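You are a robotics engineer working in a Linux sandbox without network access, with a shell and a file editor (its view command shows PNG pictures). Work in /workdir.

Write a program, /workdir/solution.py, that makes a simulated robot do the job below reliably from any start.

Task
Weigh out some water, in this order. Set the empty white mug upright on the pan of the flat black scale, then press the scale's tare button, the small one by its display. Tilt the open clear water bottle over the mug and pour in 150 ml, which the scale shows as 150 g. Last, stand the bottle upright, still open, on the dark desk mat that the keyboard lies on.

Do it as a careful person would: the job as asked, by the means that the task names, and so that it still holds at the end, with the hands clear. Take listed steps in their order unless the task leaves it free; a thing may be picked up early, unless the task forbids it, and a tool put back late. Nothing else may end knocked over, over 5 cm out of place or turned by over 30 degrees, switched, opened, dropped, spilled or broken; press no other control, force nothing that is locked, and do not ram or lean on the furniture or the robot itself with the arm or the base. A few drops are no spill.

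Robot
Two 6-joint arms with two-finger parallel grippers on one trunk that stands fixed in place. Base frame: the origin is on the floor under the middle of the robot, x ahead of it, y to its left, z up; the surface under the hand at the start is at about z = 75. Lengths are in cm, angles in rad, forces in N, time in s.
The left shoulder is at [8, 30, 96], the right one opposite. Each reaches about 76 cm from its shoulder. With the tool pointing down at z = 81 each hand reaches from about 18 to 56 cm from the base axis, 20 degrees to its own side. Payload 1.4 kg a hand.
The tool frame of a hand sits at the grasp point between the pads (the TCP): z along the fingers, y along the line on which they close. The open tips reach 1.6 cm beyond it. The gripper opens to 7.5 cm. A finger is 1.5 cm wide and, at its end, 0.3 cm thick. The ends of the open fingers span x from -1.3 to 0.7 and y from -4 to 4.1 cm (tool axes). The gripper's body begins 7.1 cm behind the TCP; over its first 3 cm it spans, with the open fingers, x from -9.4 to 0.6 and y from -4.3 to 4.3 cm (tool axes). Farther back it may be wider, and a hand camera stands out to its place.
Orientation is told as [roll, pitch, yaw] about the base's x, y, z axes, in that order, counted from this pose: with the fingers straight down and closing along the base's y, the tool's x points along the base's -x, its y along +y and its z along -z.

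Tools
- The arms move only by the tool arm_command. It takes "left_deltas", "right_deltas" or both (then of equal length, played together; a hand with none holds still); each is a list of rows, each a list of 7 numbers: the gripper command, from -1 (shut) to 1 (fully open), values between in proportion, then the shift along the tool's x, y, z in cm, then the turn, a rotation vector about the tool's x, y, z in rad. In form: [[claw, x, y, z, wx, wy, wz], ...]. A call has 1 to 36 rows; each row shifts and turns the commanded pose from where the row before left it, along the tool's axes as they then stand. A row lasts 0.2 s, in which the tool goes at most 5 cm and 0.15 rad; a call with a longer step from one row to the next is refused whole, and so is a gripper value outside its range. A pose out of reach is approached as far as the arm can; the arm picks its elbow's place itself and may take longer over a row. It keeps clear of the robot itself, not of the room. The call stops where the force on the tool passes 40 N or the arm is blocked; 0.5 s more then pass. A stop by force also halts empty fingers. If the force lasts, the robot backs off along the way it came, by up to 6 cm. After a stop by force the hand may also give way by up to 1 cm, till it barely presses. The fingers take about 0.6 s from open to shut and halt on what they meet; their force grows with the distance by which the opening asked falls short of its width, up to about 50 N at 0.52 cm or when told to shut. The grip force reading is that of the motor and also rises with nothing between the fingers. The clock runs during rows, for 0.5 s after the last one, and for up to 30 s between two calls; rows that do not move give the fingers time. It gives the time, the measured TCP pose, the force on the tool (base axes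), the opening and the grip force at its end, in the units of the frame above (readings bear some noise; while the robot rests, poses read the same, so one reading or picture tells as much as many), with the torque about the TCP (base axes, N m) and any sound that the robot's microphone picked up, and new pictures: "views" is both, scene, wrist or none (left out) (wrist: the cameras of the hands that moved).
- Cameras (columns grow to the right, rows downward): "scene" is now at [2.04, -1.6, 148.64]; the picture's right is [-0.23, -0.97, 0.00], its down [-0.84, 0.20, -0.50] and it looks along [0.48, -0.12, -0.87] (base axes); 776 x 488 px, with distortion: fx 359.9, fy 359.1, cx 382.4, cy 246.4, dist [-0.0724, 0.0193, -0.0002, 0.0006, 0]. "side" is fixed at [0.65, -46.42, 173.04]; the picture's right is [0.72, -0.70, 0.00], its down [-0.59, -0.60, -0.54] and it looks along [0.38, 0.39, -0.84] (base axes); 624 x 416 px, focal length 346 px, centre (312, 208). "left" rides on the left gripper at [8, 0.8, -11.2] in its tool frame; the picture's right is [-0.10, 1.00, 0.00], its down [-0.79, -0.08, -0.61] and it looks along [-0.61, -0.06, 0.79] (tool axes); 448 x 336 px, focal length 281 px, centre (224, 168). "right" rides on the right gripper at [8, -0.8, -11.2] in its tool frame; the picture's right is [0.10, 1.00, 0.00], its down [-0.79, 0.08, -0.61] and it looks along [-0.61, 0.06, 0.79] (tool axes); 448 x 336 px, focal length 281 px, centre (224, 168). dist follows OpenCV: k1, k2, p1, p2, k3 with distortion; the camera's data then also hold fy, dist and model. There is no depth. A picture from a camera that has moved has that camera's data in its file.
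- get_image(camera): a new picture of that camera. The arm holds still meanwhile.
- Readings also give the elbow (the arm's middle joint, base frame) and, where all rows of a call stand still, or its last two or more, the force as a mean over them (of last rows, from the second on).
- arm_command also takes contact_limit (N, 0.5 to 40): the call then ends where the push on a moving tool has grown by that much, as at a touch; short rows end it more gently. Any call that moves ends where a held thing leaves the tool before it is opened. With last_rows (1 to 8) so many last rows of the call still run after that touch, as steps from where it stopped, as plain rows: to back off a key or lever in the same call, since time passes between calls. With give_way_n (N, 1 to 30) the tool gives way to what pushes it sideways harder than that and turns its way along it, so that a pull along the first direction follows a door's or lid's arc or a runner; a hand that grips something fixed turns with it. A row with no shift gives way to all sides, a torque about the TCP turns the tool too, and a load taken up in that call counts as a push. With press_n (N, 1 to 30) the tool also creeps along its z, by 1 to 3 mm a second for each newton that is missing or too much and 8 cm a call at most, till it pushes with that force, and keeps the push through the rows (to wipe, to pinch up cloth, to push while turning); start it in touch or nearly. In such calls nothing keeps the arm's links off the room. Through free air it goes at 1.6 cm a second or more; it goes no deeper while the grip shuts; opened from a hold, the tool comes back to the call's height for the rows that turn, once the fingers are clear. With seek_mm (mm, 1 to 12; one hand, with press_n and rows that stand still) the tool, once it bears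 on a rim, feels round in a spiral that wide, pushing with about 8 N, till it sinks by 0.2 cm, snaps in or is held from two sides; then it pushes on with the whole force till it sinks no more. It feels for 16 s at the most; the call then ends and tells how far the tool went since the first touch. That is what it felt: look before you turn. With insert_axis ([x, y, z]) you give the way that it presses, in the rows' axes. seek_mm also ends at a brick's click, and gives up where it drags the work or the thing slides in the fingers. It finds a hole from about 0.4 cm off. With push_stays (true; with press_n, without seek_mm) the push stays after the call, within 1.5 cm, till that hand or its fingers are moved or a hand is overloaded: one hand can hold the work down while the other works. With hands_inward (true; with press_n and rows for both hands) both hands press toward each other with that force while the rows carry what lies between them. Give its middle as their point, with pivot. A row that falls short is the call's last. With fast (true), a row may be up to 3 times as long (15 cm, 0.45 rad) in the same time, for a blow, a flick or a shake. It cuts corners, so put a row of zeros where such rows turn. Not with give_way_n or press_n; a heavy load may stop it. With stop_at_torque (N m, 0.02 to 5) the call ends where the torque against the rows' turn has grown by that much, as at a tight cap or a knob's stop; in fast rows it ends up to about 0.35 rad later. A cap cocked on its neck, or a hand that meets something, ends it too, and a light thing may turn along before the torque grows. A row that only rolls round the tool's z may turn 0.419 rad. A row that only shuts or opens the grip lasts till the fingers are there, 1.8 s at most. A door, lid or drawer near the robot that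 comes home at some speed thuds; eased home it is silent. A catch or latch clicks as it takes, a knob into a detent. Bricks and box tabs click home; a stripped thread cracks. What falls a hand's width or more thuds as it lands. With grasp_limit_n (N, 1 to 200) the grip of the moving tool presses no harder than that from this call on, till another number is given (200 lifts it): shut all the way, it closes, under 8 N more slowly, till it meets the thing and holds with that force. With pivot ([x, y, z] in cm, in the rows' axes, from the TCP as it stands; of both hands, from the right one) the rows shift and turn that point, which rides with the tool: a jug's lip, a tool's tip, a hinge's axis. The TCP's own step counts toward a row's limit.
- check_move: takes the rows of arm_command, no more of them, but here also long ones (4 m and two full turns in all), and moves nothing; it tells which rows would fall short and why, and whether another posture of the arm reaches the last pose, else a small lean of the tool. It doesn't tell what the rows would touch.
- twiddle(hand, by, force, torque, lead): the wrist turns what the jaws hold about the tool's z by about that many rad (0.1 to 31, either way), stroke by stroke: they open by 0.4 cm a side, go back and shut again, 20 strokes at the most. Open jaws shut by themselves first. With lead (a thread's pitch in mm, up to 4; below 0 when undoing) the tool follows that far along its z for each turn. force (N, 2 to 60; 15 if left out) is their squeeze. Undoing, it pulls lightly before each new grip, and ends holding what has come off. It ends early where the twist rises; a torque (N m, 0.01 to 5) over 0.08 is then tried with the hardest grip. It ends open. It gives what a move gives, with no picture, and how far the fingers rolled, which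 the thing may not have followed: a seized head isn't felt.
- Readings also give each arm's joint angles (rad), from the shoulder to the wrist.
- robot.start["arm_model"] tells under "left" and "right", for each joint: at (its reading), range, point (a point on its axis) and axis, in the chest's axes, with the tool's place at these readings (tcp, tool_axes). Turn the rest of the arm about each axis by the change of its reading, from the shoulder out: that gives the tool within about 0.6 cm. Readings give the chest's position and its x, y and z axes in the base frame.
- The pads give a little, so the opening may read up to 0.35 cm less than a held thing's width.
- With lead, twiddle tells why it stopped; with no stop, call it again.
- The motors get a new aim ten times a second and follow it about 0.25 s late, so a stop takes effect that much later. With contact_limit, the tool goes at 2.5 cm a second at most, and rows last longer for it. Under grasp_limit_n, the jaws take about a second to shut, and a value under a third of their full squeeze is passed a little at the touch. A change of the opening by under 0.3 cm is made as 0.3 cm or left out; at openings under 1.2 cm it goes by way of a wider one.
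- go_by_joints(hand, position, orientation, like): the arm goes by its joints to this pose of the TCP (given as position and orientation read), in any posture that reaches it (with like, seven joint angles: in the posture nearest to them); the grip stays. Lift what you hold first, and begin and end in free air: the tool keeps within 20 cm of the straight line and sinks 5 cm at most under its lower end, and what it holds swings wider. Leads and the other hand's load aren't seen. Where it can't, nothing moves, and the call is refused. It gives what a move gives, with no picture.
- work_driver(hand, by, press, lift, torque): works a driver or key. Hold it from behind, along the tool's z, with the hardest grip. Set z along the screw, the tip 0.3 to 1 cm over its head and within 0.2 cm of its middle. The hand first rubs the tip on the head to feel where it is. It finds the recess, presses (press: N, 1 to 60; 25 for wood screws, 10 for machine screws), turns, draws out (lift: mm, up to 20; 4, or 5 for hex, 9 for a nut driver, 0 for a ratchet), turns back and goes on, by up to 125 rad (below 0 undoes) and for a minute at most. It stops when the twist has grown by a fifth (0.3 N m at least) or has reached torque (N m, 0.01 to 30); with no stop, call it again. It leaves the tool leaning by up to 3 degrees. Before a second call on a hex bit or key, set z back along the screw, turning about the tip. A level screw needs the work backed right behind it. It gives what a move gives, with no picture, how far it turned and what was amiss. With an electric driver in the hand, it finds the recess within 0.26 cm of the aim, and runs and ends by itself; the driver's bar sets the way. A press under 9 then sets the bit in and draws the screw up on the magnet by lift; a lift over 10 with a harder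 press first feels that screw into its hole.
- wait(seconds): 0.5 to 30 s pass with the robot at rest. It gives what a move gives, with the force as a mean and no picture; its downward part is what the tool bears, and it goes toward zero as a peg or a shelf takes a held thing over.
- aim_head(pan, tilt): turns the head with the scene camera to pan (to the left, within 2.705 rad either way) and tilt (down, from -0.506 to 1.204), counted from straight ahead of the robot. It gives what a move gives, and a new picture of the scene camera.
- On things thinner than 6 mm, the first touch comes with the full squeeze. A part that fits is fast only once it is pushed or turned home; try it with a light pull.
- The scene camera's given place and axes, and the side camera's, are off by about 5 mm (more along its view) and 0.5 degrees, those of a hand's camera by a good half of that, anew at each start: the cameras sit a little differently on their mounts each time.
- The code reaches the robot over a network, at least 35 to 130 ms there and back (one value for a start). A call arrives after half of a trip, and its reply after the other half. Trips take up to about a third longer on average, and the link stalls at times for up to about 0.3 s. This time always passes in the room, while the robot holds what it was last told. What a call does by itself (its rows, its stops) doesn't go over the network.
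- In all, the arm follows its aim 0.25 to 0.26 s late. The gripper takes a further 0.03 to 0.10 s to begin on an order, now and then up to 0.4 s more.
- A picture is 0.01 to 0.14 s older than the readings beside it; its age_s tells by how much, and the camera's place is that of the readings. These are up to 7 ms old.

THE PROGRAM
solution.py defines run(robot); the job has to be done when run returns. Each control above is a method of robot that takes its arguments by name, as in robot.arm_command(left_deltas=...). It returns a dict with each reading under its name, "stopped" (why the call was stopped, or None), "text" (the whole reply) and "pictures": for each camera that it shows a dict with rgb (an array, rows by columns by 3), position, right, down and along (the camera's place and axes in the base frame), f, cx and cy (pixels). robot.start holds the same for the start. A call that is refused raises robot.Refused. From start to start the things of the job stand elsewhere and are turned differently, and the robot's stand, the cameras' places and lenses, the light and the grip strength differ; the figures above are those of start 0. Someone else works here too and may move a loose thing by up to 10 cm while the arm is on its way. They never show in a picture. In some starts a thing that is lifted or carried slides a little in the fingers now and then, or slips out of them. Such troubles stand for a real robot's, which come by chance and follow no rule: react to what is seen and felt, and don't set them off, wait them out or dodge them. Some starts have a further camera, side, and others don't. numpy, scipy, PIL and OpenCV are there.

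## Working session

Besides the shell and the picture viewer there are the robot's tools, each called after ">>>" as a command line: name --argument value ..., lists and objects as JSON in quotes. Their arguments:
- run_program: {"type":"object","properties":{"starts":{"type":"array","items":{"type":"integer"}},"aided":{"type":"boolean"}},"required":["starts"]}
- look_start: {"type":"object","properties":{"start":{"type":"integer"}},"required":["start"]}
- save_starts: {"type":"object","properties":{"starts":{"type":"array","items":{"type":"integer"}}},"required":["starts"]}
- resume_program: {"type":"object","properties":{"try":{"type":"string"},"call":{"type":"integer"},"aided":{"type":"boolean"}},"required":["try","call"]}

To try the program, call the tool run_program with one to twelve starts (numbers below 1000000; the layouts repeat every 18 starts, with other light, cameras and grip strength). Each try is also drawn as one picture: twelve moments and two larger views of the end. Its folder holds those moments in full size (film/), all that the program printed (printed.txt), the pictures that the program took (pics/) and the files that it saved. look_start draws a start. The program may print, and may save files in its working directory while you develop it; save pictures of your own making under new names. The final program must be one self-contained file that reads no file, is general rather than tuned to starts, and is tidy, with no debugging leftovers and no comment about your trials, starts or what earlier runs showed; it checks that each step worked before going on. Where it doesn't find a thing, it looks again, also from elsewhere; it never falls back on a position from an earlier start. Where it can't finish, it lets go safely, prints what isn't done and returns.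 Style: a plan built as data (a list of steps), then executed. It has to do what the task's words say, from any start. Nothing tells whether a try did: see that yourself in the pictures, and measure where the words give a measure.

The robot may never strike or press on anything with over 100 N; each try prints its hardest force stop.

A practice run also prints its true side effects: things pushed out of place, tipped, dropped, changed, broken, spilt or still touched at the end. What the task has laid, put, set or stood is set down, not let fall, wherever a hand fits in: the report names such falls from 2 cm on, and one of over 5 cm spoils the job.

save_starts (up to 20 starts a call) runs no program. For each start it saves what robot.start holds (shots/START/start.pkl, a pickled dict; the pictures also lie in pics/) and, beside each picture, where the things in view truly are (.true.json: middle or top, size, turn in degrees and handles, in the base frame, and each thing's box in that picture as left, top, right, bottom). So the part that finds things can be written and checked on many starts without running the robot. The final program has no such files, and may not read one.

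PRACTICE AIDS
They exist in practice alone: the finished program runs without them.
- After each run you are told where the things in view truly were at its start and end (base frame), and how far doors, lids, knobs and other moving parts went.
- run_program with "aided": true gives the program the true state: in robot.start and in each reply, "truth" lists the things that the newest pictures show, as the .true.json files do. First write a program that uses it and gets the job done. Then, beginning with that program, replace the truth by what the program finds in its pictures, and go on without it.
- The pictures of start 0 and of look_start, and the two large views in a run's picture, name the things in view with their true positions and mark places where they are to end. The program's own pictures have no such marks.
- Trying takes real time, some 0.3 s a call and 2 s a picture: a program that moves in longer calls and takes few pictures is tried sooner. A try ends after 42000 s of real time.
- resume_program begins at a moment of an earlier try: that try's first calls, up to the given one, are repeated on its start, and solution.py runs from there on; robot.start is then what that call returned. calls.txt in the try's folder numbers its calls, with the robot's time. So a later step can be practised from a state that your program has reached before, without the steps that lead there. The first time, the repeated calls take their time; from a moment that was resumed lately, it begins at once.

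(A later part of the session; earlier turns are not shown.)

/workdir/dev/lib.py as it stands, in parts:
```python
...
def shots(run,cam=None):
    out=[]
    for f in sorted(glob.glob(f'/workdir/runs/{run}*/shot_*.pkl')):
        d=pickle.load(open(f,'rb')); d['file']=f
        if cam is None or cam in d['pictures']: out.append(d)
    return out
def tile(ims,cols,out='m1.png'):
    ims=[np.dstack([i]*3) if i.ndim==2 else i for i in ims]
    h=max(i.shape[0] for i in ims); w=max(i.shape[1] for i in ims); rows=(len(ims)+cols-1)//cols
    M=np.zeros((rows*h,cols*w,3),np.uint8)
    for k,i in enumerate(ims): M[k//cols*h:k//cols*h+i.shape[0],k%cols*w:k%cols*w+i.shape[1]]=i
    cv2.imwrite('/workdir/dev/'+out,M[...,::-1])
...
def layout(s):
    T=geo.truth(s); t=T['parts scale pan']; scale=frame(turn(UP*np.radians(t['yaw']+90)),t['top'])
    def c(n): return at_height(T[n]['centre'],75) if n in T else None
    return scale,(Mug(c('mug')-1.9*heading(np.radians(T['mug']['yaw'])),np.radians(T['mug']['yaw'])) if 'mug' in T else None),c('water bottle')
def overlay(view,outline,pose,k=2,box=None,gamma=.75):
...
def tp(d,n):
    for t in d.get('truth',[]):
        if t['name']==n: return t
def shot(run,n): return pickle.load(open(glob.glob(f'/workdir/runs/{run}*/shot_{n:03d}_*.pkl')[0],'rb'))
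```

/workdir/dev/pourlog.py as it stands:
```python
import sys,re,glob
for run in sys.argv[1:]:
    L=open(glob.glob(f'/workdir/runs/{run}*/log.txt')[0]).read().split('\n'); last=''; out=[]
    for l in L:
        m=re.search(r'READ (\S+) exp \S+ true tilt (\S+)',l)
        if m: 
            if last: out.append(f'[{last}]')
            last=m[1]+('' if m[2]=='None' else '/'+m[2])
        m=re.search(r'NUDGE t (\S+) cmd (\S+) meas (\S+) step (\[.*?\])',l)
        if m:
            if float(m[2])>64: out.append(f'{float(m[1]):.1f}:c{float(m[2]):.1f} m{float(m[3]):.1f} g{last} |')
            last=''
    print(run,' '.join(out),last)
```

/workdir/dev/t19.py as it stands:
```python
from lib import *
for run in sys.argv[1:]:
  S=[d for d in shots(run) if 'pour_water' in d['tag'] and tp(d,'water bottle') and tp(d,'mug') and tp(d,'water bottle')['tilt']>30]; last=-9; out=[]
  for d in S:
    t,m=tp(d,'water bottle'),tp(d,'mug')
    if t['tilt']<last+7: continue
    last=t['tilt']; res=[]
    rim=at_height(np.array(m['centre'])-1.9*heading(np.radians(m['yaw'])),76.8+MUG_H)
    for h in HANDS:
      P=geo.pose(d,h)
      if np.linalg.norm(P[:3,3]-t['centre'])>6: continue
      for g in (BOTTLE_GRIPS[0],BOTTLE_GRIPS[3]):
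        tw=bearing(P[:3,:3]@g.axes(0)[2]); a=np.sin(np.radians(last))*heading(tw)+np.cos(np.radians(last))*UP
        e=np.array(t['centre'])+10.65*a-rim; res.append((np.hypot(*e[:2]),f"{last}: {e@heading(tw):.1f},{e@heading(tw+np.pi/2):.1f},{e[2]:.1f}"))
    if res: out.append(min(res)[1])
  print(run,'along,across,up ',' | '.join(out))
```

```bash
cd /workdir/dev; python3 pourlog.py 017_start64 | cut -c1-1500; python3 t19.py 017_start64 017_start1000 016_start46 016_start82; grep -v "find_\|NUDGE" ../runs/017_start64/log.txt | cut -c1-150 | awk '/pour_water\/carry_to/{f=1} f' | grep -v settle | head -48; echo; grep "find_flat\|FOUND" ../runs/017_start82/log.txt | grep -v display | head -28 | cut -c1-70
```

```text
017_start64 [None/0] [300/0] [0/0] [0/0] [0/0] [0/0] [0/8] [0/63] [0/61] [0/61] 154.3:c65.1 m64.5 g0/64 | 155.6:c66.9 m66.3 g0/65 | 156.8:c69.1 m68.5 g0/66 | 158.0:c71.0 m70.4 g0/67 | 159.2:c73.2 m72.5 g0/68 | 160.4:c75.0 m74.4 g0/69 | 161.7:c77.2 m76.6 g0/70 | 162.8:c79.2 m78.6 g0/71 | 164.1:c81.0 m80.4 g0/66 | 165.4:c82.9 m82.3 g0/62 | 166.6:c85.0 m84.3 g0/64 | 167.8:c87.0 m86.3 g0/66 | 169.0:c88.9 m88.3 g0/67 | 170.2:c91.2 m90.5 g0/69 | 171.5:c93.1 m92.5 g0/71 | 172.7:c95.2 m94.5 g0/73 | 173.9:c97.1 m96.5 g0/75 | 175.2:c99.0 m98.4 g0/76 | 176.4:c101.5 m100.8 g3/79 | 177.6:c103.1 m102.4 g | [15/73] [15/73] 181.9:c94.1 m93.4 g15/73 | 183.0:c95.2 m94.6 g15/73 | 184.2:c97.0 m96.4 g15/75 | 185.4:c98.8 m98.2 g15/76 | 186.6:c101.1 m100.4 g17/78 | 187.8:c102.7 m102.0 g | [22/70] [19/70] [19/69] 193.6:c93.0 m92.4 g19/69 | 194.8:c94.2 m93.6 g19/70 | 196.0:c95.9 m95.2 g19/71 | 197.2:c97.8 m97.2 g19/72 | 198.5:c100.2 m99.6 g19/75 | 199.8:c102.2 m101.6 g | [19/69] [19/69] 204.0:c92.9 m92.3 g19/69 | 205.2:c94.2 m93.5 g19/70 | 206.4:c96.2 m95.5 g19/72 | 207.6:c98.2 m97.6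 g19/73 | 208.8:c100.2 m99.5 g19/75 | 210.0:c102.1 m101.5 g | [19/66] [19/66] [19/0] [19/7] [19/69] [19/68] [19/68] 335.2:c66.2 m66.2 g19/72 | 336.5:c67.8 m67.9 g19/74 | 337.7:c70.1 m70.2 g19/76 | 338.9:c71.7 m71.8 g24/78 | 340.1:c73.9 m74.0 g28/80 | 341.4:c75.1 m75.2 g36/81 | 342.6:c74.8 m75.5 g46/82 | 343.8:c76.5 m77.3 g60/83 | 345.1:c77.3 m78.3 g80/84 | 346.2:c78.2 m79.2 g97/85 | 347.5:c78.0 m79.2 g114/85 | 348.7:c77.5
017_start64 along,across,up  65: -1.5,-1.4,8.7 | 73: -0.9,1.5,6.4 | 80: -0.4,1.8,6.7
017_start1000 along,across,up  53: -3.2,-0.8,10.5 | 61: -1.5,2.9,5.6 | 68: -1.2,2.8,5.0 | 76: -1.0,2.7,4.6 | 83: -0.9,2.9,4.8
016_start46 along,across,up  60: -2.8,-0.6,7.2 | 67: -1.6,1.9,6.0 | 75: -1.3,1.9,4.6 | 82: -1.3,1.8,4.4
016_start82 along,across,up  67: -0.0,0.4,6.1 | 75: -1.3,1.5,5.8 | 82: -1.6,1.2,4.4
#77 t130.5 pour_water/carry_to l n19 [38.69 44.17 91.5 ] F [ 0.1  3.7 -6.4] w 6.04 8.5 
#80    SLIDE bottle q 0.36 [-0.  0.  0.] [0. 0. 0.] seat [ 0.9  -0.17 -0.56]
#81    locate panel_outline q 0.99 at [38.84 30.88 76.25] d [ 1.44 -1.42 -0.55] rot [ 2.1  0.7 -5.7]
#81    locate mug_outline q 0.83 at [40.41 30.36 76.86] d [ 0.76 -0.53  0.06] rot [1.6 3.2 0.1]
#81    READ 0 exp 0 true tilt 8
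#82 t138.2 pour_water/swing l n20 [37.57 41.87 89.21] F [ 2.4  3.7 -3.9] w 6.04 9.7 
#85    SLIDE bottle q 0.43 [-0.75 -0.05 -0.01] [ 0.1 -0.7  0.1] seat [ 0.16 -0.21 -0.56]
#86    locate ring_outline q 0.90 at [36.54 49.45 85.32] d [-1.49 -0.79  0.61] rot [-0.   0.1  0. ]
#87 t142.7 pour_water/aim/take_post/travel r n6 [31.45 20.16 88.47] F [ 4.   7.6 -0.7] w 7.5 0.0 
#89    locate panel_outline q 1.00 at [39.54 31.19 75.37] d [ 2.14 -1.1  -1.43] rot [ 2.   1.8 -5.6]
#89    locate mug_outline q 0.44 at [40.89 30.55 76.18] d [ 1.24 -0.33 -0.62] rot [1.2 1.7 0.1]
#89    READ 0 exp 0 true tilt 63
#90    SLIDE bottle q 0.35 [-0.75 -0.05 -0.01] [ 0.1 -0.7  0.1] seat [ 0.16 -0.21 -0.56]
#91    locate ring_outline q 0.98 at [36.14 49.04 84.99] d [-0.57 -1.31  0.59] rot [-0.1 -0.   0. ]
#92 t146.4 pour_water/aim/swing l n4 [40.64 42.32 90.16] F [-5.2 -2.3 -3.6] w 6.04 9.5 
#97    READ 0 exp 0 true tilt 61
#99    READ 0 exp 0 true tilt 61
#100    READ 0 exp 0 true tilt 61
#100    locate ring_outline q 0.97 at [38.19 48.91 83.99] d [-0.44 -1.    0.33] rot [ 0.3 -0.5  0.2]
#101 t153.1 pour_water/nudge l n1 [40.65 42.31 89.2 ] F [-2.2 -2.1 -2.8] w 6.04 9.1 
#102    SLIDE bottle q 0.40 [-0.75 -0.05 -0.01] [ 0.1 -0.7  0.1] seat [ 0.16 -0.21 -0.56]
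#103    READ 0 exp 0 true tilt 62
#103    locate ring_outline q 0.99 at [37.9  48.98 83.97] d [-0.43 -1.31  0.34] rot [ 0.3 -0.3 -0.1]
#104 t154.3 pour_water/nudge l n1 [40.68 42.31 88.92] F [-2.8 -0.2 -1.4] w 6.04 9.0 
#105    SLIDE bottle q 0.29 [-0.75 -0.05 -0.01] [ 0.1 -0.7  0.1] seat [ 0.16 -0.21 -0.56]
#106    READ 0 exp 0 true tilt 64
#106    locate ring_outline q 0.98 at [37.86 49.46 83.98] d [-0.4  -1.02  0.24] rot [-0.2 -0.6  0.2]
#107 t155.6 pour_water/nudge l n1 [40.66 42.48 88.72] F [-1.  -0.3 -0.5] w 6.04 9.6 
#108    SLIDE bottle q 0.34 [-0.75 -0.05 -0.01] [ 0.1 -0.7  0.1] seat [ 0.16 -0.21 -0.56]
#109    READ 0 exp 0 true tilt 65
#109    locate ring_outline q 0.98 at [37.64 49.96 84.12] d [-0.54 -0.87  0.2 ] rot [-0.5 -0.5  0.1]
#110 t156.8 pour_water/nudge l n1 [40.84 42.46 88.26] F [-3.4  0.6 -1.2] w 6.04 9.2 
#111    SLIDE bottle q 0.39 [-0.75 -0.05 -0.01] [ 0.1 -0.7  0.1] seat [ 0.16 -0.21 -0.56]
#112    READ 0 exp 0 true tilt 66
#112    locate ring_outline q 0.89 at [37.69 50.08 84.29] d [-0.49 -0.9   0.37] rot [-0.1 -0.6  0. ]
#113 t158.0 pour_water/nudge l n1 [41.   42.59 87.96] F [-2.   0.8 -1.2] w 6.04 9.5 
#114    SLIDE bottle q 0.30 [-0.75 -0.05 -0.01] [ 0.1 -0.7  0.1] seat [ 0.16 -0.21 -0.56]
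#115    READ 0 exp 0 true tilt 67
#115    locate ring_outline q 0.92 at [37.45 49.97 84.79] d [-0.78 -1.34  0.74] rot [-0.1 -0.3  0.1]
#116 t159.2 pour_water/nudge l n1 [41.02 42.54 87.76] F [0.2 2.5 1. ] w 6.04 9.5 
#117    SLIDE bottle q 0.25 [-0.75 -0.05 -0.01] [ 0.1 -0.7  0.1] seat [ 0.16 -0.21 -0.56]
#118    READ 0 exp 0 true tilt 68
#118    locate ring_outline q 0.88 at [37.48 50.51 85.07] d [-0.6  -0.97  0.67] rot [ 0.2 -0.6  0.1]
#119 t160.4 pour_water/nudge l n1 [41.08 42.46 87.67] F [ 0.8  0.6 -2.9] w 6.04 9.4 
#120    SLIDE bottle q 0.22 [-0.75 -0.05 -0.01] [ 0.1 -0.7  0.1] seat [ 0.16 -0.21 -0.56]
#121    READ 0 exp 0 true tilt 69
#121    locate ring_outline q 0.78 at [37.39 50.51 85.49] d [-0.57 -1.09  0.67] rot [ 0.1 -0.7  0.1]
#122 t161.7 pour_water/nudge l n1 [41.21 42.58 87.73] F [-0.7  0.8 -2.6] w 6.04 9.8 

    find_flat mat_score 2 [27.99 73.49 75.3 ] 0.86
    find_flat mat_score 2 [27.74 73.5  75.3 ] 0.89
    find_flat keyboard_score 2 [43.39 -9.59 76.5 ] 0.77
FOUND missing ['mat'] scale (array([40.43, 31.52, 76.8 ]), 44) mug Mug
    find_flat mat_score 4 [27.99 73.49 75.3 ] 1.73
    find_flat mat_score 4 [27.74 73.5  75.3 ] 1.76
    find_flat keyboard_score 4 [42.64 -9.36 76.5 ] 1.57
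FOUND missing ['mat'] scale (array([40.4 , 31.55, 76.8 ]), 44) mug Mug
    find_flat mat_score 6 [27.99 73.49 75.3 ] 2.77
    find_flat mat_score 6 [27.74 73.5  75.3 ] 2.79
    find_flat keyboard_score 6 [42.64 -9.36 76.5 ] 2.29
FOUND missing ['mat'] scale (array([40.4 , 31.55, 76.8 ]), 44) mug Mug
    find_flat mat_score 10 [27.99 73.49 75.3 ] 3.27
    find_flat mat_score 10 [27.74 73.5  75.3 ] 3.3
    find_flat keyboard_score 10 [42.64 -9.36 76.5 ] 2.29
FOUND missing ['mat'] scale (array([40.4 , 31.55, 76.8 ]), 44) mug Mug
    find_flat mat_score 14 [27.99 73.49 75.3 ] 3.27
    find_flat mat_score 14 [27.74 73.5  75.3 ] 3.3
    find_flat keyboard_score 14 [42.38 -8.62 76.5 ] 2.31
FOUND missing ['mat'] scale (array([40.4 , 31.55, 76.8 ]), 44) mug Mug
    find_flat mat_score 2 [27.99 73.49 75.3 ] 0.85
    find_flat mat_score 2 [27.74 73.5  75.3 ] 0.88
    find_flat keyboard_score 2 [43.39 -9.59 76.5 ] 0.76
FOUND missing ['mat'] scale (array([40.42, 31.53, 76.8 ]), 44) mug Mug
    find_flat mat_score 4 [27.99 73.49 75.3 ] 1.72
    find_flat mat_score 4 [27.74 73.5  75.3 ] 1.76
    find_flat keyboard_score 4 [42.64 -9.36 76.5 ] 1.59
FOUND missing ['mat'] scale (array([40.42, 31.53, 76.8 ]), 44) mug Mug
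```

```bash
cd /workdir/dev; cat > t35.py <<'E'
from lib import *
run=sys.argv[1]; ims=[]
for n in map(int,sys.argv[2:]):
    d=shot(run,n); cam=next(iter(d['pictures'])); im=(255*(d['pictures'][cam]['rgb']/255.)**.7).astype(np.uint8).copy(); t=tp(d,'water bottle')
    cv2.putText(im,f"{n} {t and t['tilt']}",(4,16),0,.55,(255,255,0),2); ims.append(im)
tile(ims,4)
E
python3 t35.py 017_start64 100 121 130 163 102 120 129 162; grep -v "find_\|NUDGE\|ring_out\|SLIDE" ../runs/017_start64/log.txt | cut -c1-120 | awk '/^#119/{f=1} f' | head -26
```

```text
#119 t160.4 pour_water/nudge l n1 [41.08 42.46 87.67] F [ 0.8  0.6 -2.9] w 6.04 9.4 
#121    READ 0 exp 0 true tilt 69
#122 t161.7 pour_water/nudge l n1 [41.21 42.58 87.73] F [-0.7  0.8 -2.6] w 6.04 9.8 
#124    READ 0 exp 1 true tilt 70
#125 t162.8 pour_water/nudge l n1 [41.35 42.49 87.64] F [-4.  -1.7 -2.3] w 6.04 9.2 
#127    READ 0 exp 0 true tilt 71
#128 t164.1 pour_water/nudge l n1 [41.41 42.44 87.57] F [-4.5  0.7 -4.5] w 6.06 9.5 
#130    READ 0 exp 1 true tilt 66
#131 t165.4 pour_water/nudge l n1 [41.48 42.4  87.49] F [-1.6  0.8 -4.5] w 6.06 9.7 
#133    READ 0 exp 1 true tilt 62
#134 t166.6 pour_water/nudge l n1 [41.67 42.41 87.67] F [-2.3 -0.7 -3.7] w 6.06 9.7 
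#136    READ 0 exp 1 true tilt 64
#137 t167.8 pour_water/nudge l n1 [41.91 42.45 87.95] F [-1.6  0.8 -7. ] w 6.06 9.8 
#139    READ 0 exp 1 true tilt 66
#140 t169.0 pour_water/nudge l n1 [41.95 42.58 88.05] F [-1.5 -0.2 -4.7] w 6.06 9.8 
#142    READ 0 exp 1 true tilt 67
#143 t170.2 pour_water/nudge l n1 [42.04 42.54 88.27] F [ 0.4  0.  -9.1] w 6.06 9.6 
#145    READ 0 exp 1 true tilt 69
#146 t171.5 pour_water/nudge l n1 [42.   42.57 88.62] F [ 0.1  0.8 -6. ] w 6.06 9.9 
#148    READ 0 exp 1 true tilt 71
#149 t172.7 pour_water/nudge l n1 [42.11 42.64 89.13] F [ 0.7  0.5 -5.8] w 6.06 9.5 
#151    READ 0 exp 1 true tilt 73
#152 t173.9 pour_water/nudge l n1 [42.24 42.54 89.46] F [ 0.1  1.  -5.8] w 6.06 9.9 
#154    READ 0 exp 1 true tilt 75
#155 t175.2 pour_water/nudge l n1 [42.41 42.56 89.88] F [ 0.   0.3 -5.5] w 6.06 10.3 
#157    READ 0 exp 2 true tilt 76Traceback (most recent call last):
  File "/workdir/dev/t35.py", line 4, in <module>
    d=shot(run,n); cam=next(iter(d['pictures'])); im=(255*(d['pictures'][cam]['rgb']/255.)**.7).astype(np.uint8).copy(); t=tp(d,'water bottle')
  File "/workdir/dev/lib.py", line 50, in shot
    def shot(run,n): return pickle.load(open(glob.glob(f'/workdir/runs/{run}*/shot_{n:03d}_*.pkl')[0],'rb'))
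                                             ~~~~~~~~~~~~~~~~~~~~~~~~~~~~~~~~~~~~~~~~~~~~~~~~~~~~~^^^
IndexError: list index out of range
```

View /workdir/dev/m1.png

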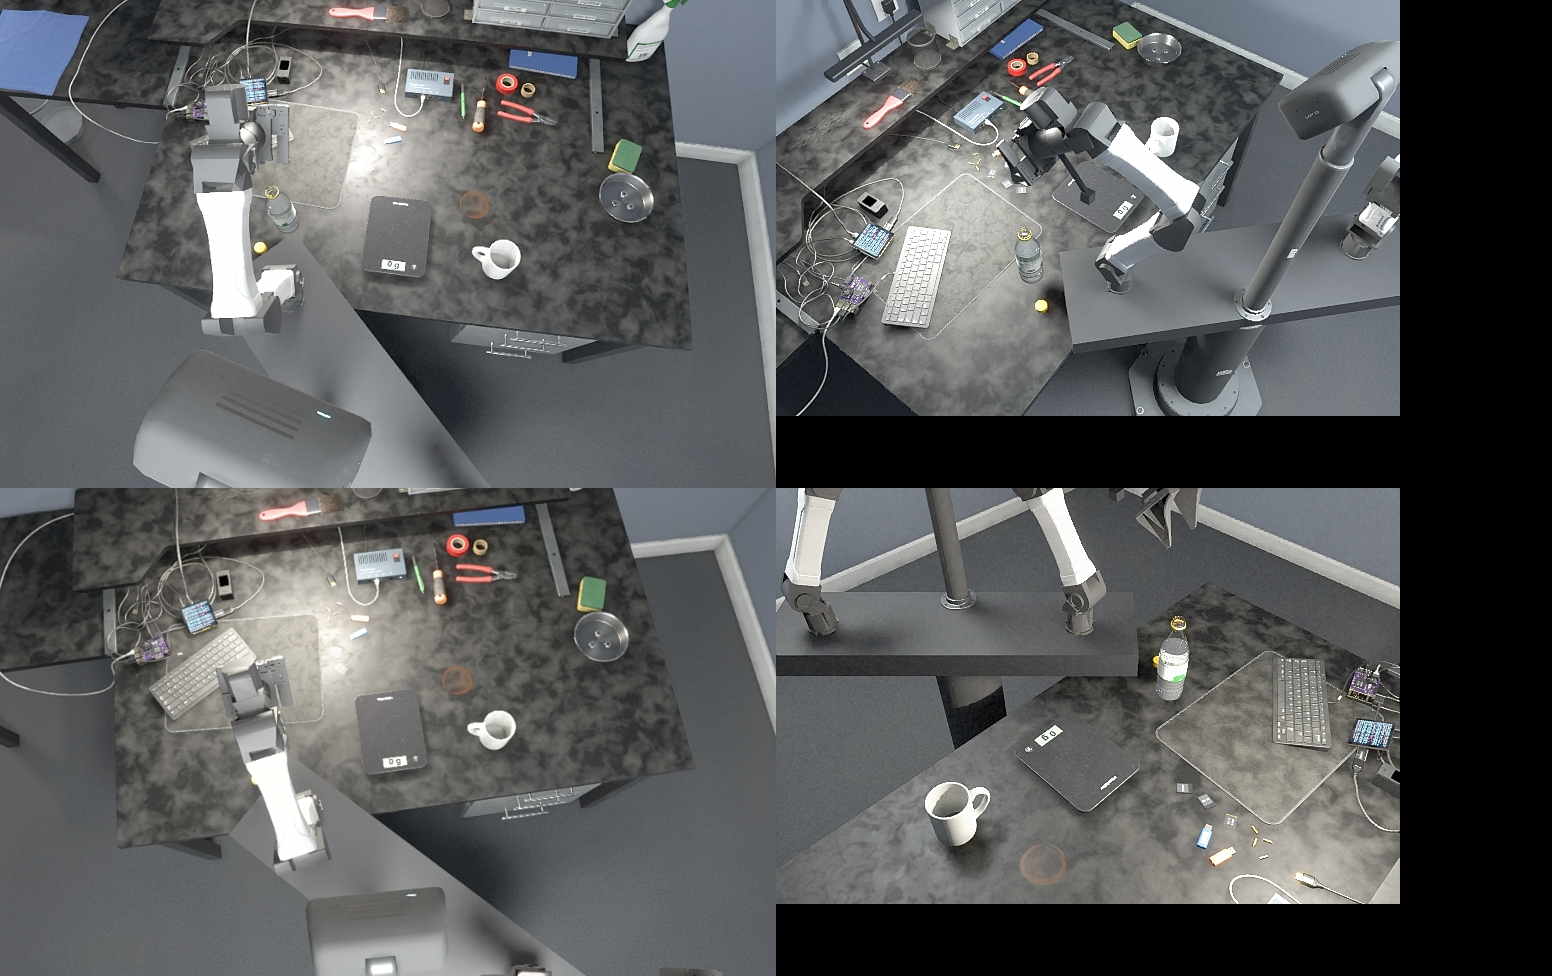

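```bash
cd /workdir/dev; python3 t35.py 017_start64 100 121 130 157 102 120 129 156 && for r in 017_start1000 016_start46 016_start82; do python3 pourlog.py $r | grep -o "c[0-9.]* m[0-9.]* g[0-9]*/[0-9]*" | awk 'NR%3==1{printf "%s %s | ",$2,$3} END{print ""}'; grep -m1 "pour_water/swing " ../runs/$r/log.txt | cut -c1-100; done
```

```text
m70.3 g0/56 | m75.9 g0/61 | m81.9 g0/67 | m87.7 g0/72 | m93.7 g0/78 | m96.6 g26/80 | m98.7 g56/83 | m100.3 g97/85 | m101.2 g129/86 | m100.9 g145/86 | m91.2 g146/76 | m96.3 g146/81 | m101.0 g147/85 | 
#144 t328.2 pour_water/swing l n21 [36.87 42.14 89.16] F [ 0.7  3.2 -5.2] w 5.91 10.5 
m72.2 g0/63 | m78.2 g0/69 | m84.0 g0/75 | m90.1 g16/81 | m91.8 g47/82 | m93.6 g85/84 | m95.0 g123/86 | m94.8 g147/86 | 
#87 t134.9 pour_water/swing l n22 [37.42 42.25 86.26] F [ 2.4  2.5 -5.1] w 6.02 8.8 
m64.4 g0/69 | m70.6 g0/75 | m75.5 g18/80 | m78.2 g57/83 | m80.3 g96/85 | m80.8 g131/86 | m80.9 g147/86 | 
#85 t144.8 pour_water/swing l n20 [48.37 37.9  88.43] F [ 2.2  0.1 -8.2] w 5.94 11.3 
```

View /workdir/dev/m1.png

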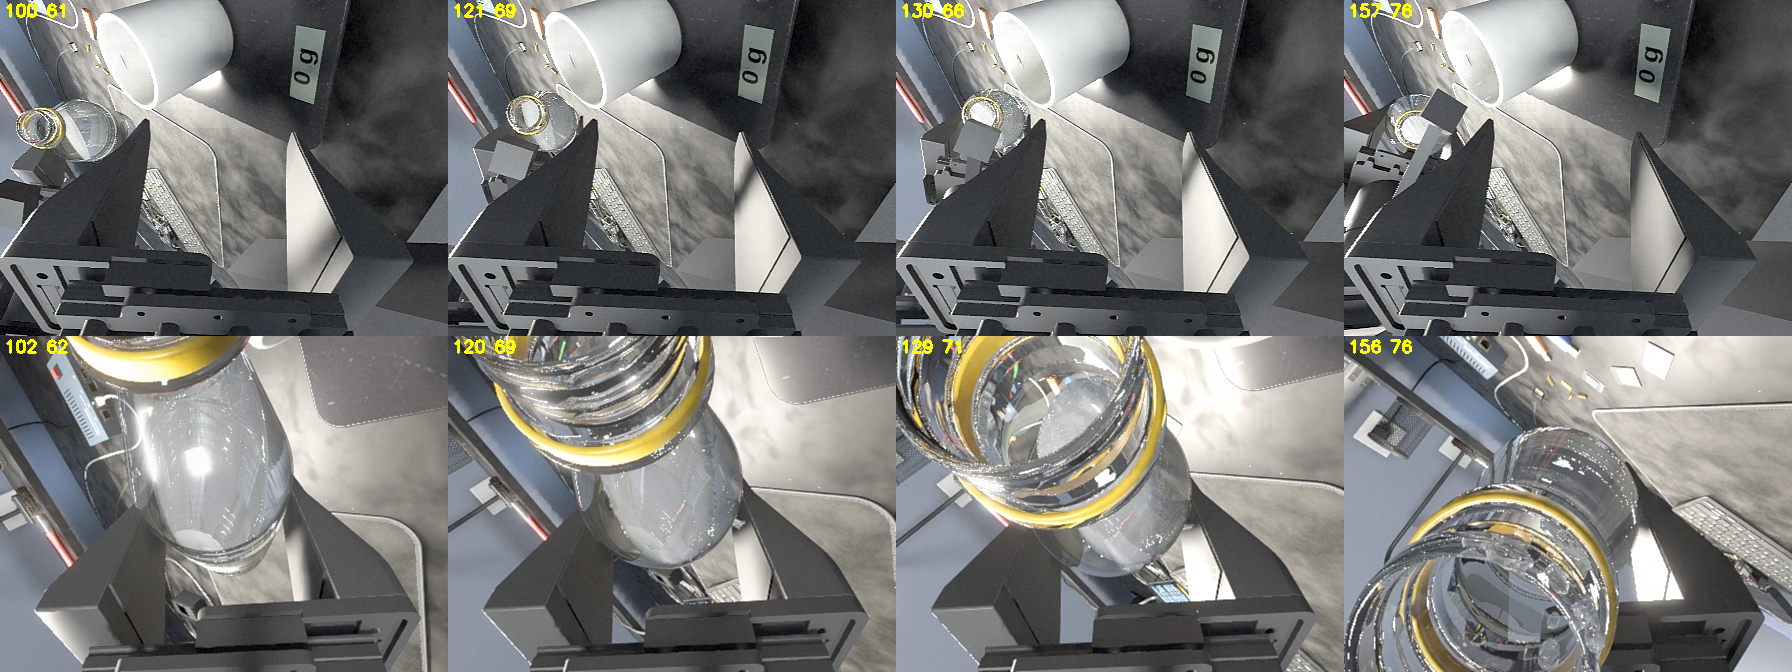

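```bash
cd /workdir/dev; for r in 012_start{0,2,7,8,9} 014_start1{1,3,5,7} 015_start{37,39,40,41,42} 017_start1001; do echo -n "$r "; python3 pourlog.py $r | grep -o "m[0-9.]* g[0-9]*/[0-9]*" | awk '{split($2,a,"/"); m=substr($1,2); if(NR%4==1) printf "%.0f ",m-a[2]}'; grep -m1 "pour_water/swing " ../runs/$r/log.txt | grep -o " w .*"; done; grep "bottle_score\|FOUND" ../runs/017_start1000/log.txt | head -16 | cut -c1-62;  grep -v "find_\|SLIDE" ../runs/017_start1001/log.txt | cut -c1-135 | awk '/tare/{f=1} /watch/{f=0} f'
```

```text
012_start0 -1 0 0 0 1 1 1 0  w 5.8 9.5 
012_start2 1 1 1 1 1 1 1 1 1 1  w 5.85 10.4 
012_start7 1 1 1 2 2 2 2  w 5.81 9.5 
012_start8 4 4 4 5 5 4 4 4 4  w 5.88 11.0 
012_start9 -2 -2 -3 -2 -2 -2 -2 -3  w 5.79 9.8 
014_start11 1 1 1 1 1 0 1 1  w 5.7 13.0 
014_start13 1 1 1 1 2 1  w 5.75 11.1 
014_start15 2 2 2 2 2 2 2 2 2  w 5.71 10.7 
014_start17 -6 -7 -6 -7 -6 -6 -6  w 5.67 10.0 
015_start37 4 4 4 4 4 4 4  w 5.74 10.7 
015_start39 -2 -3 -2 -3 -3 -3 -3  w 5.96 10.6 
015_start40 1 1 1 1 1 0  w 5.7 12.5 
015_start41 2 2 2 2 2 2 2 2 2  w 6.02 9.2 
015_start42 -3 -3 -4 -4 -4 -3 -4 -4  w 5.85 12.6 
017_start1001 1 1 1 0 1 0 0  w 5.69 12.4 
    find_standing bottle_score 1 [16.75 50.6  75.  ] 0.22
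FOUND missing ['mat', 'bottle'] scale (array([39.27, 30.96, 76
    find_standing bottle_score 2 [16.75 50.95 75.  ] 1.01
FOUND missing ['mat'] scale (array([39.27, 30.96, 76.8 ]), 45)
    find_standing bottle_score 3 [16.75 50.95 75.  ] 1.01
FOUND missing ['mat'] scale (array([39.27, 30.96, 76.8 ]), 45)
    find_standing bottle_score 7 [16.75 50.95 75.  ] 1.01
FOUND missing ['bottle'] scale (array([39.27, 30.96, 76.8 ]), 
    find_standing bottle_score 11 [16.75 50.95 75.  ] 1.01
FOUND missing ['bottle'] scale (array([39.27, 30.96, 76.8 ]), 
    find_standing bottle_score 1 [66.8 36.6 75. ] 0.14
FOUND missing ['bottle'] scale (array([39.27, 30.95, 76.8 ]), 
    find_standing bottle_score 2 [16.75 50.95 75.  ] 0.82
FOUND missing [] scale (array([39.27, 30.95, 76.8 ]), 45) mug 
    find_standing bottle_score 1 [16.75 50.6  75.  ] 0.45
FOUND missing ['bottle'] scale (array([39.26, 30.96, 76.8 ]), 
#33 t47.5 tare/press_tare/travel r n8 [ 37.75 -15.82  84.49] F [-0.5  0.1  1.6] w 0.0 40.8 
#34 t48.5 tare/press_tare/travel/settle r n2 [ 37.62 -16.3   83.47] F [-1.   0.8  1.4] w 0.0 40.5 
#35    locate panel_outline q 0.92 at [ 49.78 -10.21  77.37] d [0.92 1.03 0.57] rot [ 0.1 -0.7  0.2]
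#35    READ 300 exp 0 true tilt 0
#36    locate panel_outline q 0.90 at [ 49.77 -10.23  77.4 ] d [0.91 1.02 0.6 ] rot [ 0.1 -0.9  0.1]
#37 t50.5 tare/press_tare/close_in/line r n2 [ 38.26 -15.6   83.59] F [-3.2 -2.9 -0.2] w 0.0 40.7 
#38 t51.2 tare/press_tare/close_in/line/settle r n1 [ 38.34 -15.26  83.83] F [-3.1 -2.6 -0.5] w 0.0 40.7 
#39    locate panel_outline q 0.96 at [49.73 -9.94 77.36] d [-0.04  0.28 -0.04] rot [ 0.1 -0.8  0.4]
#40 t52.8 tare/press_tare/close_in/line r n4 [ 38.87 -15.04  81.29] F [ 0.2 -0.9  2.9] w 0.0 40.6 
#41 t53.5 tare/press_tare/close_in/line/settle r n1 [ 38.37 -15.11  80.83] F [-1.5  0.2  3.3] w 0.0 40.0 
#42    locate panel_outline q 0.79 at [ 49.56 -10.09  77.37] d [-0.16 -0.15  0.01] rot [-0.2 -1.  -0.5]
#43 t54.7 tare/press_tare/line r n2 [ 38.25 -15.09  80.29] F [ 0.5 -1.9  2.3] w 0.0 41.0 
#44 t56.6 tare/press_tare r n6 [ 38.15 -15.12  78.78] F [-1.8 -1.2 12.6] w 0.0 41.3 
   TEXT ['heard: click']
#45 t58.4 tare/press_tare/line r n6 [ 37.68 -15.34  81.49] F [-0.2  0.  -2.4] w 0.0 41.2 
#46 t59.7 tare/press_tare/line/settle r n4 [ 38.2  -15.15  83.81] F [ 0.5  0.6 -2.2] w 0.0 40.7 
#48    locate panel_outline q 0.95 at [ 49.79 -10.05  77.37] d [0.23 0.04 0.57] rot [ 0.2 -0.8  0.4]
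#48    READ 0 exp 0 true tilt 0
```

```bash
cd /workdir/dev; wc -l src/*.py; cat src/f_find.py
```

```text
  110 src/a_head.py
  144 src/b_kin.py
  240 src/c_motion.py
   70 src/d_view.py
  172 src/e_outline.py
  188 src/f_find.py
   85 src/f_read.py
  275 src/g_plan.py
  666 src/h_job.py
 1950 total


# ---------------------------------------------------------------- finding things on the desk

CELL = 0.35
DESK = np.stack(np.meshgrid(np.arange(-20, 105, CELL), np.arange(-102, 102, CELL), [0], indexing="ij"), -1)[:, :, 0]


def ramp(value, low, high):
    return np.clip((value - low) / (high - low), 0, 1)


def mug_score(view, feet):
    """How much speaks for a mug at each of these places."""
    score = np.zeros(len(feet))
    white, pixels = view.tones["white"], view.project(feet + MUG_H * UP)
    bright = sample(cv2.dilate(white, np.ones((35, 35))), pixels) > max(110, 1.4 * np.median(white))
    bright &= (view.depth(feet) > 10) & view.inside(pixels)
    value, seen = likeness(view, mug_shadow(view.eye - feet[bright]), np.eye(4), feet[bright], 1.8)
    score[bright] = ramp(value, 0.3, 1) * seen
    return score


def bottle_score(view, feet):
    """The same for the bottle: a yellow ring, with a hole if seen from above, or else with a label below it."""
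    score, yellow = np.zeros(len(feet)), view.tones["yellow"]
    yellow = cv2.dilate(yellow - cv2.GaussianBlur(yellow, (0, 0), 12), np.ones((7, 7)))
    likely = view.shows(feet + RING_H * UP) & (sample(yellow, view.project(feet + RING_H * UP)) > 0.07)
    feet = feet[likely]
    rings = (feet + RING_H * UP)[:, None]
    on, facing = rings + circle(0, RING_R, 12), rings + circle(0, 2.9, 12) @ view.pose[:3, :3].T
    ring, beside = np.percentile(view.at("yellow", on), 30, 1), np.percentile(view.at("yellow", facing), 70, 1)
    hole = ramp((ring - view.at("yellow", rings[:, 0])) / np.maximum(ring - beside, 0.05), 0.15, 0.6)
    hole *= ramp(view.at("grey", on).mean(1) / (view.at("grey", rings[:, 0]) + 1), 0.85, 1.05)
    band = feet[:, None] + arc(LABEL_R, LABEL[0] + 0.4, near_side(view.eye - feet, LABEL_R)[0], 1.0, 9)
    green = view.at("green", band).mean(1) - view.at("green", band - 2.5 * UP).mean(1)
    label = ramp(likeness(view, label_outline(view.eye - feet), np.eye(4), feet, 1.8)[0], 0.1, 0.5) + ramp(green, 0.01, 0.1)
    steep = ramp(unit(view.eye - feet)[:, 2], np.sin(np.radians(55)), np.sin(np.radians(72)))
    score[likely] = ramp(ring - beside, 0.03, 0.14) * (0.15 + 0.85 * np.maximum(steep * hole, label / 2))
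    return score


def find_standing(views, score, z=DESK_Z, near=None):
    """Where the pictures agree best that a round thing stands: (foot, evidence)."""
    feet = DESK + z * UP
    if near is None:
        wanted = (abs(feet[..., 0] - 36) < 44) & (abs(feet[..., 1]) < 80)
    else:
        wanted = np.linalg.norm((feet - near)[..., :2], axis=-1) < 16
    total = np.zeros(wanted.shape)
    for view in views:
        values = np.zeros(wanted.shape)
        values[wanted] = score(view, feet[wanted])
        total += 0.85 * ndimage.grey_dilation(values, size=view.play) + 0.15 * values
    best = np.unravel_index(np.argmax(ndimage.gaussian_filter(total, 1.0)), total.shape)
    return feet[best], float(total[best])


def find_handle(sightings):
    """The bearing of the mug's handle, from pairs of a view and the mug's pose in it."""
    bearings = np.radians(np.arange(0, 360, 6))
    bow = np.array([(5.0, 7.9), (6.0, 7.6), (6.8, 6.8), (7.2, 5.6), (6.9, 4.4), (6.1, 3.3), (5.0, 2.6)])
    total = np.zeros(len(bearings))
    for view, pose in sightings:
        foot = pose[:3, 3]
        points = foot + np.stack([arc(r, z, bearings, 0, 1)[:, 0] for r, z in bow], 1)
        body = view.project(np.vstack([circle(foot + z * UP, MUG_R + 0.5, 24) for z in (0, MUG_H)]))
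        covered = cv2.fillConvexPoly(np.zeros(view.rgb.shape[:2], np.float32), cv2.convexHull(body.round().astype(np.int32)), 1)
        if not covered.any():
            continue
        clear = view.shows(points) & (sample(covered, view.project(points)) < 0.5)
        grey = view.at("grey", points)
        beside = np.minimum(np.roll(grey, 3, 0), np.roll(grey, -3, 0))
        white, ground = np.median(view.tones["grey"][covered > 0]), np.median(grey)
        like = ramp(grey - np.maximum(beside, ground), 0, 0.5 * max(white - ground, 30))
        total = total + ((like - 0.3) * clear).mean(1)
    return bearings[np.argmax(ndimage.gaussian_filter1d(total, 1.0, mode="wrap"))]


def from_above(view, z):
    """The log of the brightness all over the level z, and where that is in sight."""
    points = DESK + z * UP
    return np.log(view.at("white", points) + 10), view.shows(points).astype(np.float32)


def patch(image, x, y, length, width):
    """At each cell, the mean over a patch that lies (x, y) cm off it."""
    mean = cv2.blur(image, (max(1, round(width / CELL)), max(1, round(length / CELL))))
    return np.roll(mean, (-round(x / CELL), -round(y / CELL)), (0, 1))


def find_flat(views, score, z, yaws, middle=(40, 0), radius=80):
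    """Where, within `radius` of `middle`, the pictures agree best that a flat thing lies: (pose, evidence)."""
    layers, size = [from_above(view, z) for view in views], int(2 * (radius + 25) / CELL)
    wanted = np.hypot(*(np.indices((size, size)) - size / 2)) * CELL < radius
    best = None, -np.inf
    for yaw in yaws:
        axes = turn(yaw * UP)[:2, :2]
        origin = middle[:2] - axes @ (size / 2 * CELL * np.ones(2))
        warp = np.column_stack([axes[::-1, ::-1], ((origin - DESK[0, 0, :2]) / CELL)[::-1]])
        total = 0
        for view, layer in zip(views, layers):
            flags = cv2.INTER_LINEAR | cv2.WARP_INVERSE_MAP
            values = score(*(cv2.warpAffine(image, warp, (size, size), flags=flags) for image in layer))
            total = total + 0.8 * cv2.dilate(values, np.ones((view.play, view.play))) + 0.2 * values
        cell = np.unravel_index(np.argmax(total * wanted), total.shape)
        if total[cell] > best[1]:
            best = frame(turn(yaw * UP), at_height(origin + axes @ cell * CELL, z)), float(total[cell])
    return best


def display_score(light, seen):
    """A bright field with a mark in it, dark all round, with the T on its right and the plain pan beyond."""
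    length, width = DISPLAY_SIZE
    ends = [patch(light, 0, side * (width / 2 - 0.7), length - 0.5, 0.7) for side in (-1, 1)]
    around = [patch(light, x * (length / 2 + 0.7), y * width / 4, 0.7, width / 2) for x in (-1, 1) for y in (-1, 1)]
    around += [patch(light, 0, side * (width / 2 + 0.7), length, 0.7) for side in (-1, 1)]
    field = ramp(np.minimum(*ends) - np.maximum.reduce(around), 0.1, 0.7)
    x, y, _ = BUTTON - DISPLAY
    mark = ramp(patch(light, x, y, 1.0, 1.0) - patch(light, x, -y, 1.0, 1.0), 0, 0.3)
    detail = light - cv2.GaussianBlur(light, (0, 0), 3)
    logo = ramp(patch(cv2.dilate(detail, np.ones((3, 1))), LOGO[0] - DISPLAY[0], 0, 0, 5), 0.03, 0.3)
    plain = ramp(patch(abs(detail), 8, 0, 9, 12), 0.05, 0.015)
    return field * (0.3 + 0.25 * mark + 0.2 * logo + 0.25 * plain) * (patch(seen, 0, 0, length + 2, width + 2) > 0.9)


def keyboard_score(light, seen):
    """Long rows of keys side by side."""
    detail = np.clip(light - cv2.GaussianBlur(light, (0, 0), 2), -0.15, 0.15)
    rows = patch(detail, 0, 0, 0, 10)
    phase = 2 * np.pi * CELL / KEY_PITCH * np.arange(len(light), dtype=np.float32)[:, None]
    beat = np.hypot(*(patch(rows * wave(phase), 0, 0, 2 * KEY_PITCH, 0) for wave in (np.cos, np.sin)))
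    beat = np.minimum.reduce([patch(beat, x, y, 0, 0) for x in (-2.7, 0, 2.7) for y in (-6, 6)])
    keys = patch(abs(detail - rows), 0, 0, 8, 20)
    return ramp(beat, 0.01, 0.04) * ramp(keys, 0.015, 0.03) * (patch(seen, 0, 0, 8, 20) > 0.8)


def mat_score(light, seen):
    """The light seam round the mat."""
    total, weight = 0, 0
    for axis in (0, 1):
        seam = light - np.maximum(np.roll(light, 3, axis), np.roll(light, -3, axis))
        seam = cv2.dilate(np.clip(seam / 0.15, -0.3, 1), np.ones((2, 2))) * cv2.erode(seen, np.ones((7, 7)))
        for side in (-1, 1):
            offset, size = [0, 0], [m - 4 for m in MAT_SIZE]
            offset[axis], size[axis] = side * (MAT_SIZE[axis] / 2 - 0.2), 0
            total = total + np.sqrt(ramp(patch(seam - 0.15 * seen, *offset, *size), 0, 0.7))
    return total / 4


def find_scale(views, near=None):
    """The pose of the middle of the pan, x pointing away from the display: (pose, evidence)."""
    z = DESK_Z + SCALE_H
    if near is None:
        display, evidence = find_flat(views, display_score, z, np.radians(np.arange(-180, 180, 7.5)))
    else:
        yaws = bearing(near[:3, 0]) + np.radians(np.arange(-30, 31, 7.5))
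        display, evidence = find_flat(views, display_score, z, yaws, apply(near, DISPLAY), 20)
    fits = [locate(view, scale_outline, display @ frame(origin=-DISPLAY), 1.5, (2, 2, 0.05, 0.002, 0.002, 0.2), (0,)) for view in views]
    return level(max(fits, key=lambda fit: fit[1])[0], z), evidence


def find_mat(views):
    """The pose of the mat, or None unless its seam is plain in all pictures or the keyboard shows on it."""
    z = DESK_Z + MAT_H
    rough, _ = find_flat(views, mat_score, z, np.radians(np.arange(-90, 90, 2)))
    yaws = bearing(rough[:3, 0]) + np.radians(np.arange(-2, 2.1, 0.5))
    mat, evidence = find_flat(views, mat_score, z, yaws, rough[:3, 3], 4)
    keyboard, _ = find_flat(views, keyboard_score, DESK_Z + KEY_H, np.radians(np.arange(-90, 90, 4)))
    lies_on = (abs(apply(np.linalg.inv(mat), keyboard[:3, 3])[:2]) < np.array(MAT_SIZE) / 2 - 2).all()
    return mat if evidence > (0.4 + 0.1 * len(views) if lies_on else 0.1 + 0.55 * len(views)) else None


def find_spots(views, mat):
    """Places on the mat that show plain, and how far each is from the mat's edge or anything on it."""
    ticks = [np.arange(-size / 2, size / 2, CELL) for size in MAT_SIZE]
    points = apply(mat, np.stack(np.meshgrid(*ticks, [0], indexing="ij"), -1)[:, :, 0])
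    plain, busy = np.zeros((2, *points.shape[:2]))
    for view in views:
        light = np.log(view.at("grey", points) + 10)
        detail = cv2.blur(abs(light - cv2.GaussianBlur(light, (0, 0), 2)), (7, 7))
        seen = ndimage.binary_erosion(view.shows(points), iterations=5, border_value=1)
        calm, lively = np.percentile(detail[seen], (20, 85)) if seen.any() else (0, 0)
        rough = detail > max(1.9 * calm, 0.62 * calm + 0.38 * lively)
        plain, busy = plain + (seen & ~rough), busy + (seen & rough)
    room = ndimage.distance_transform_edt(np.pad(ndimage.median_filter(plain > busy, 7), 1))[1:-1, 1:-1] * CELL
    points, room = points[::6, ::6], room[::6, ::6]
    return points[room > BOTTLE_R + 1], room[room > BOTTLE_R + 1]
```

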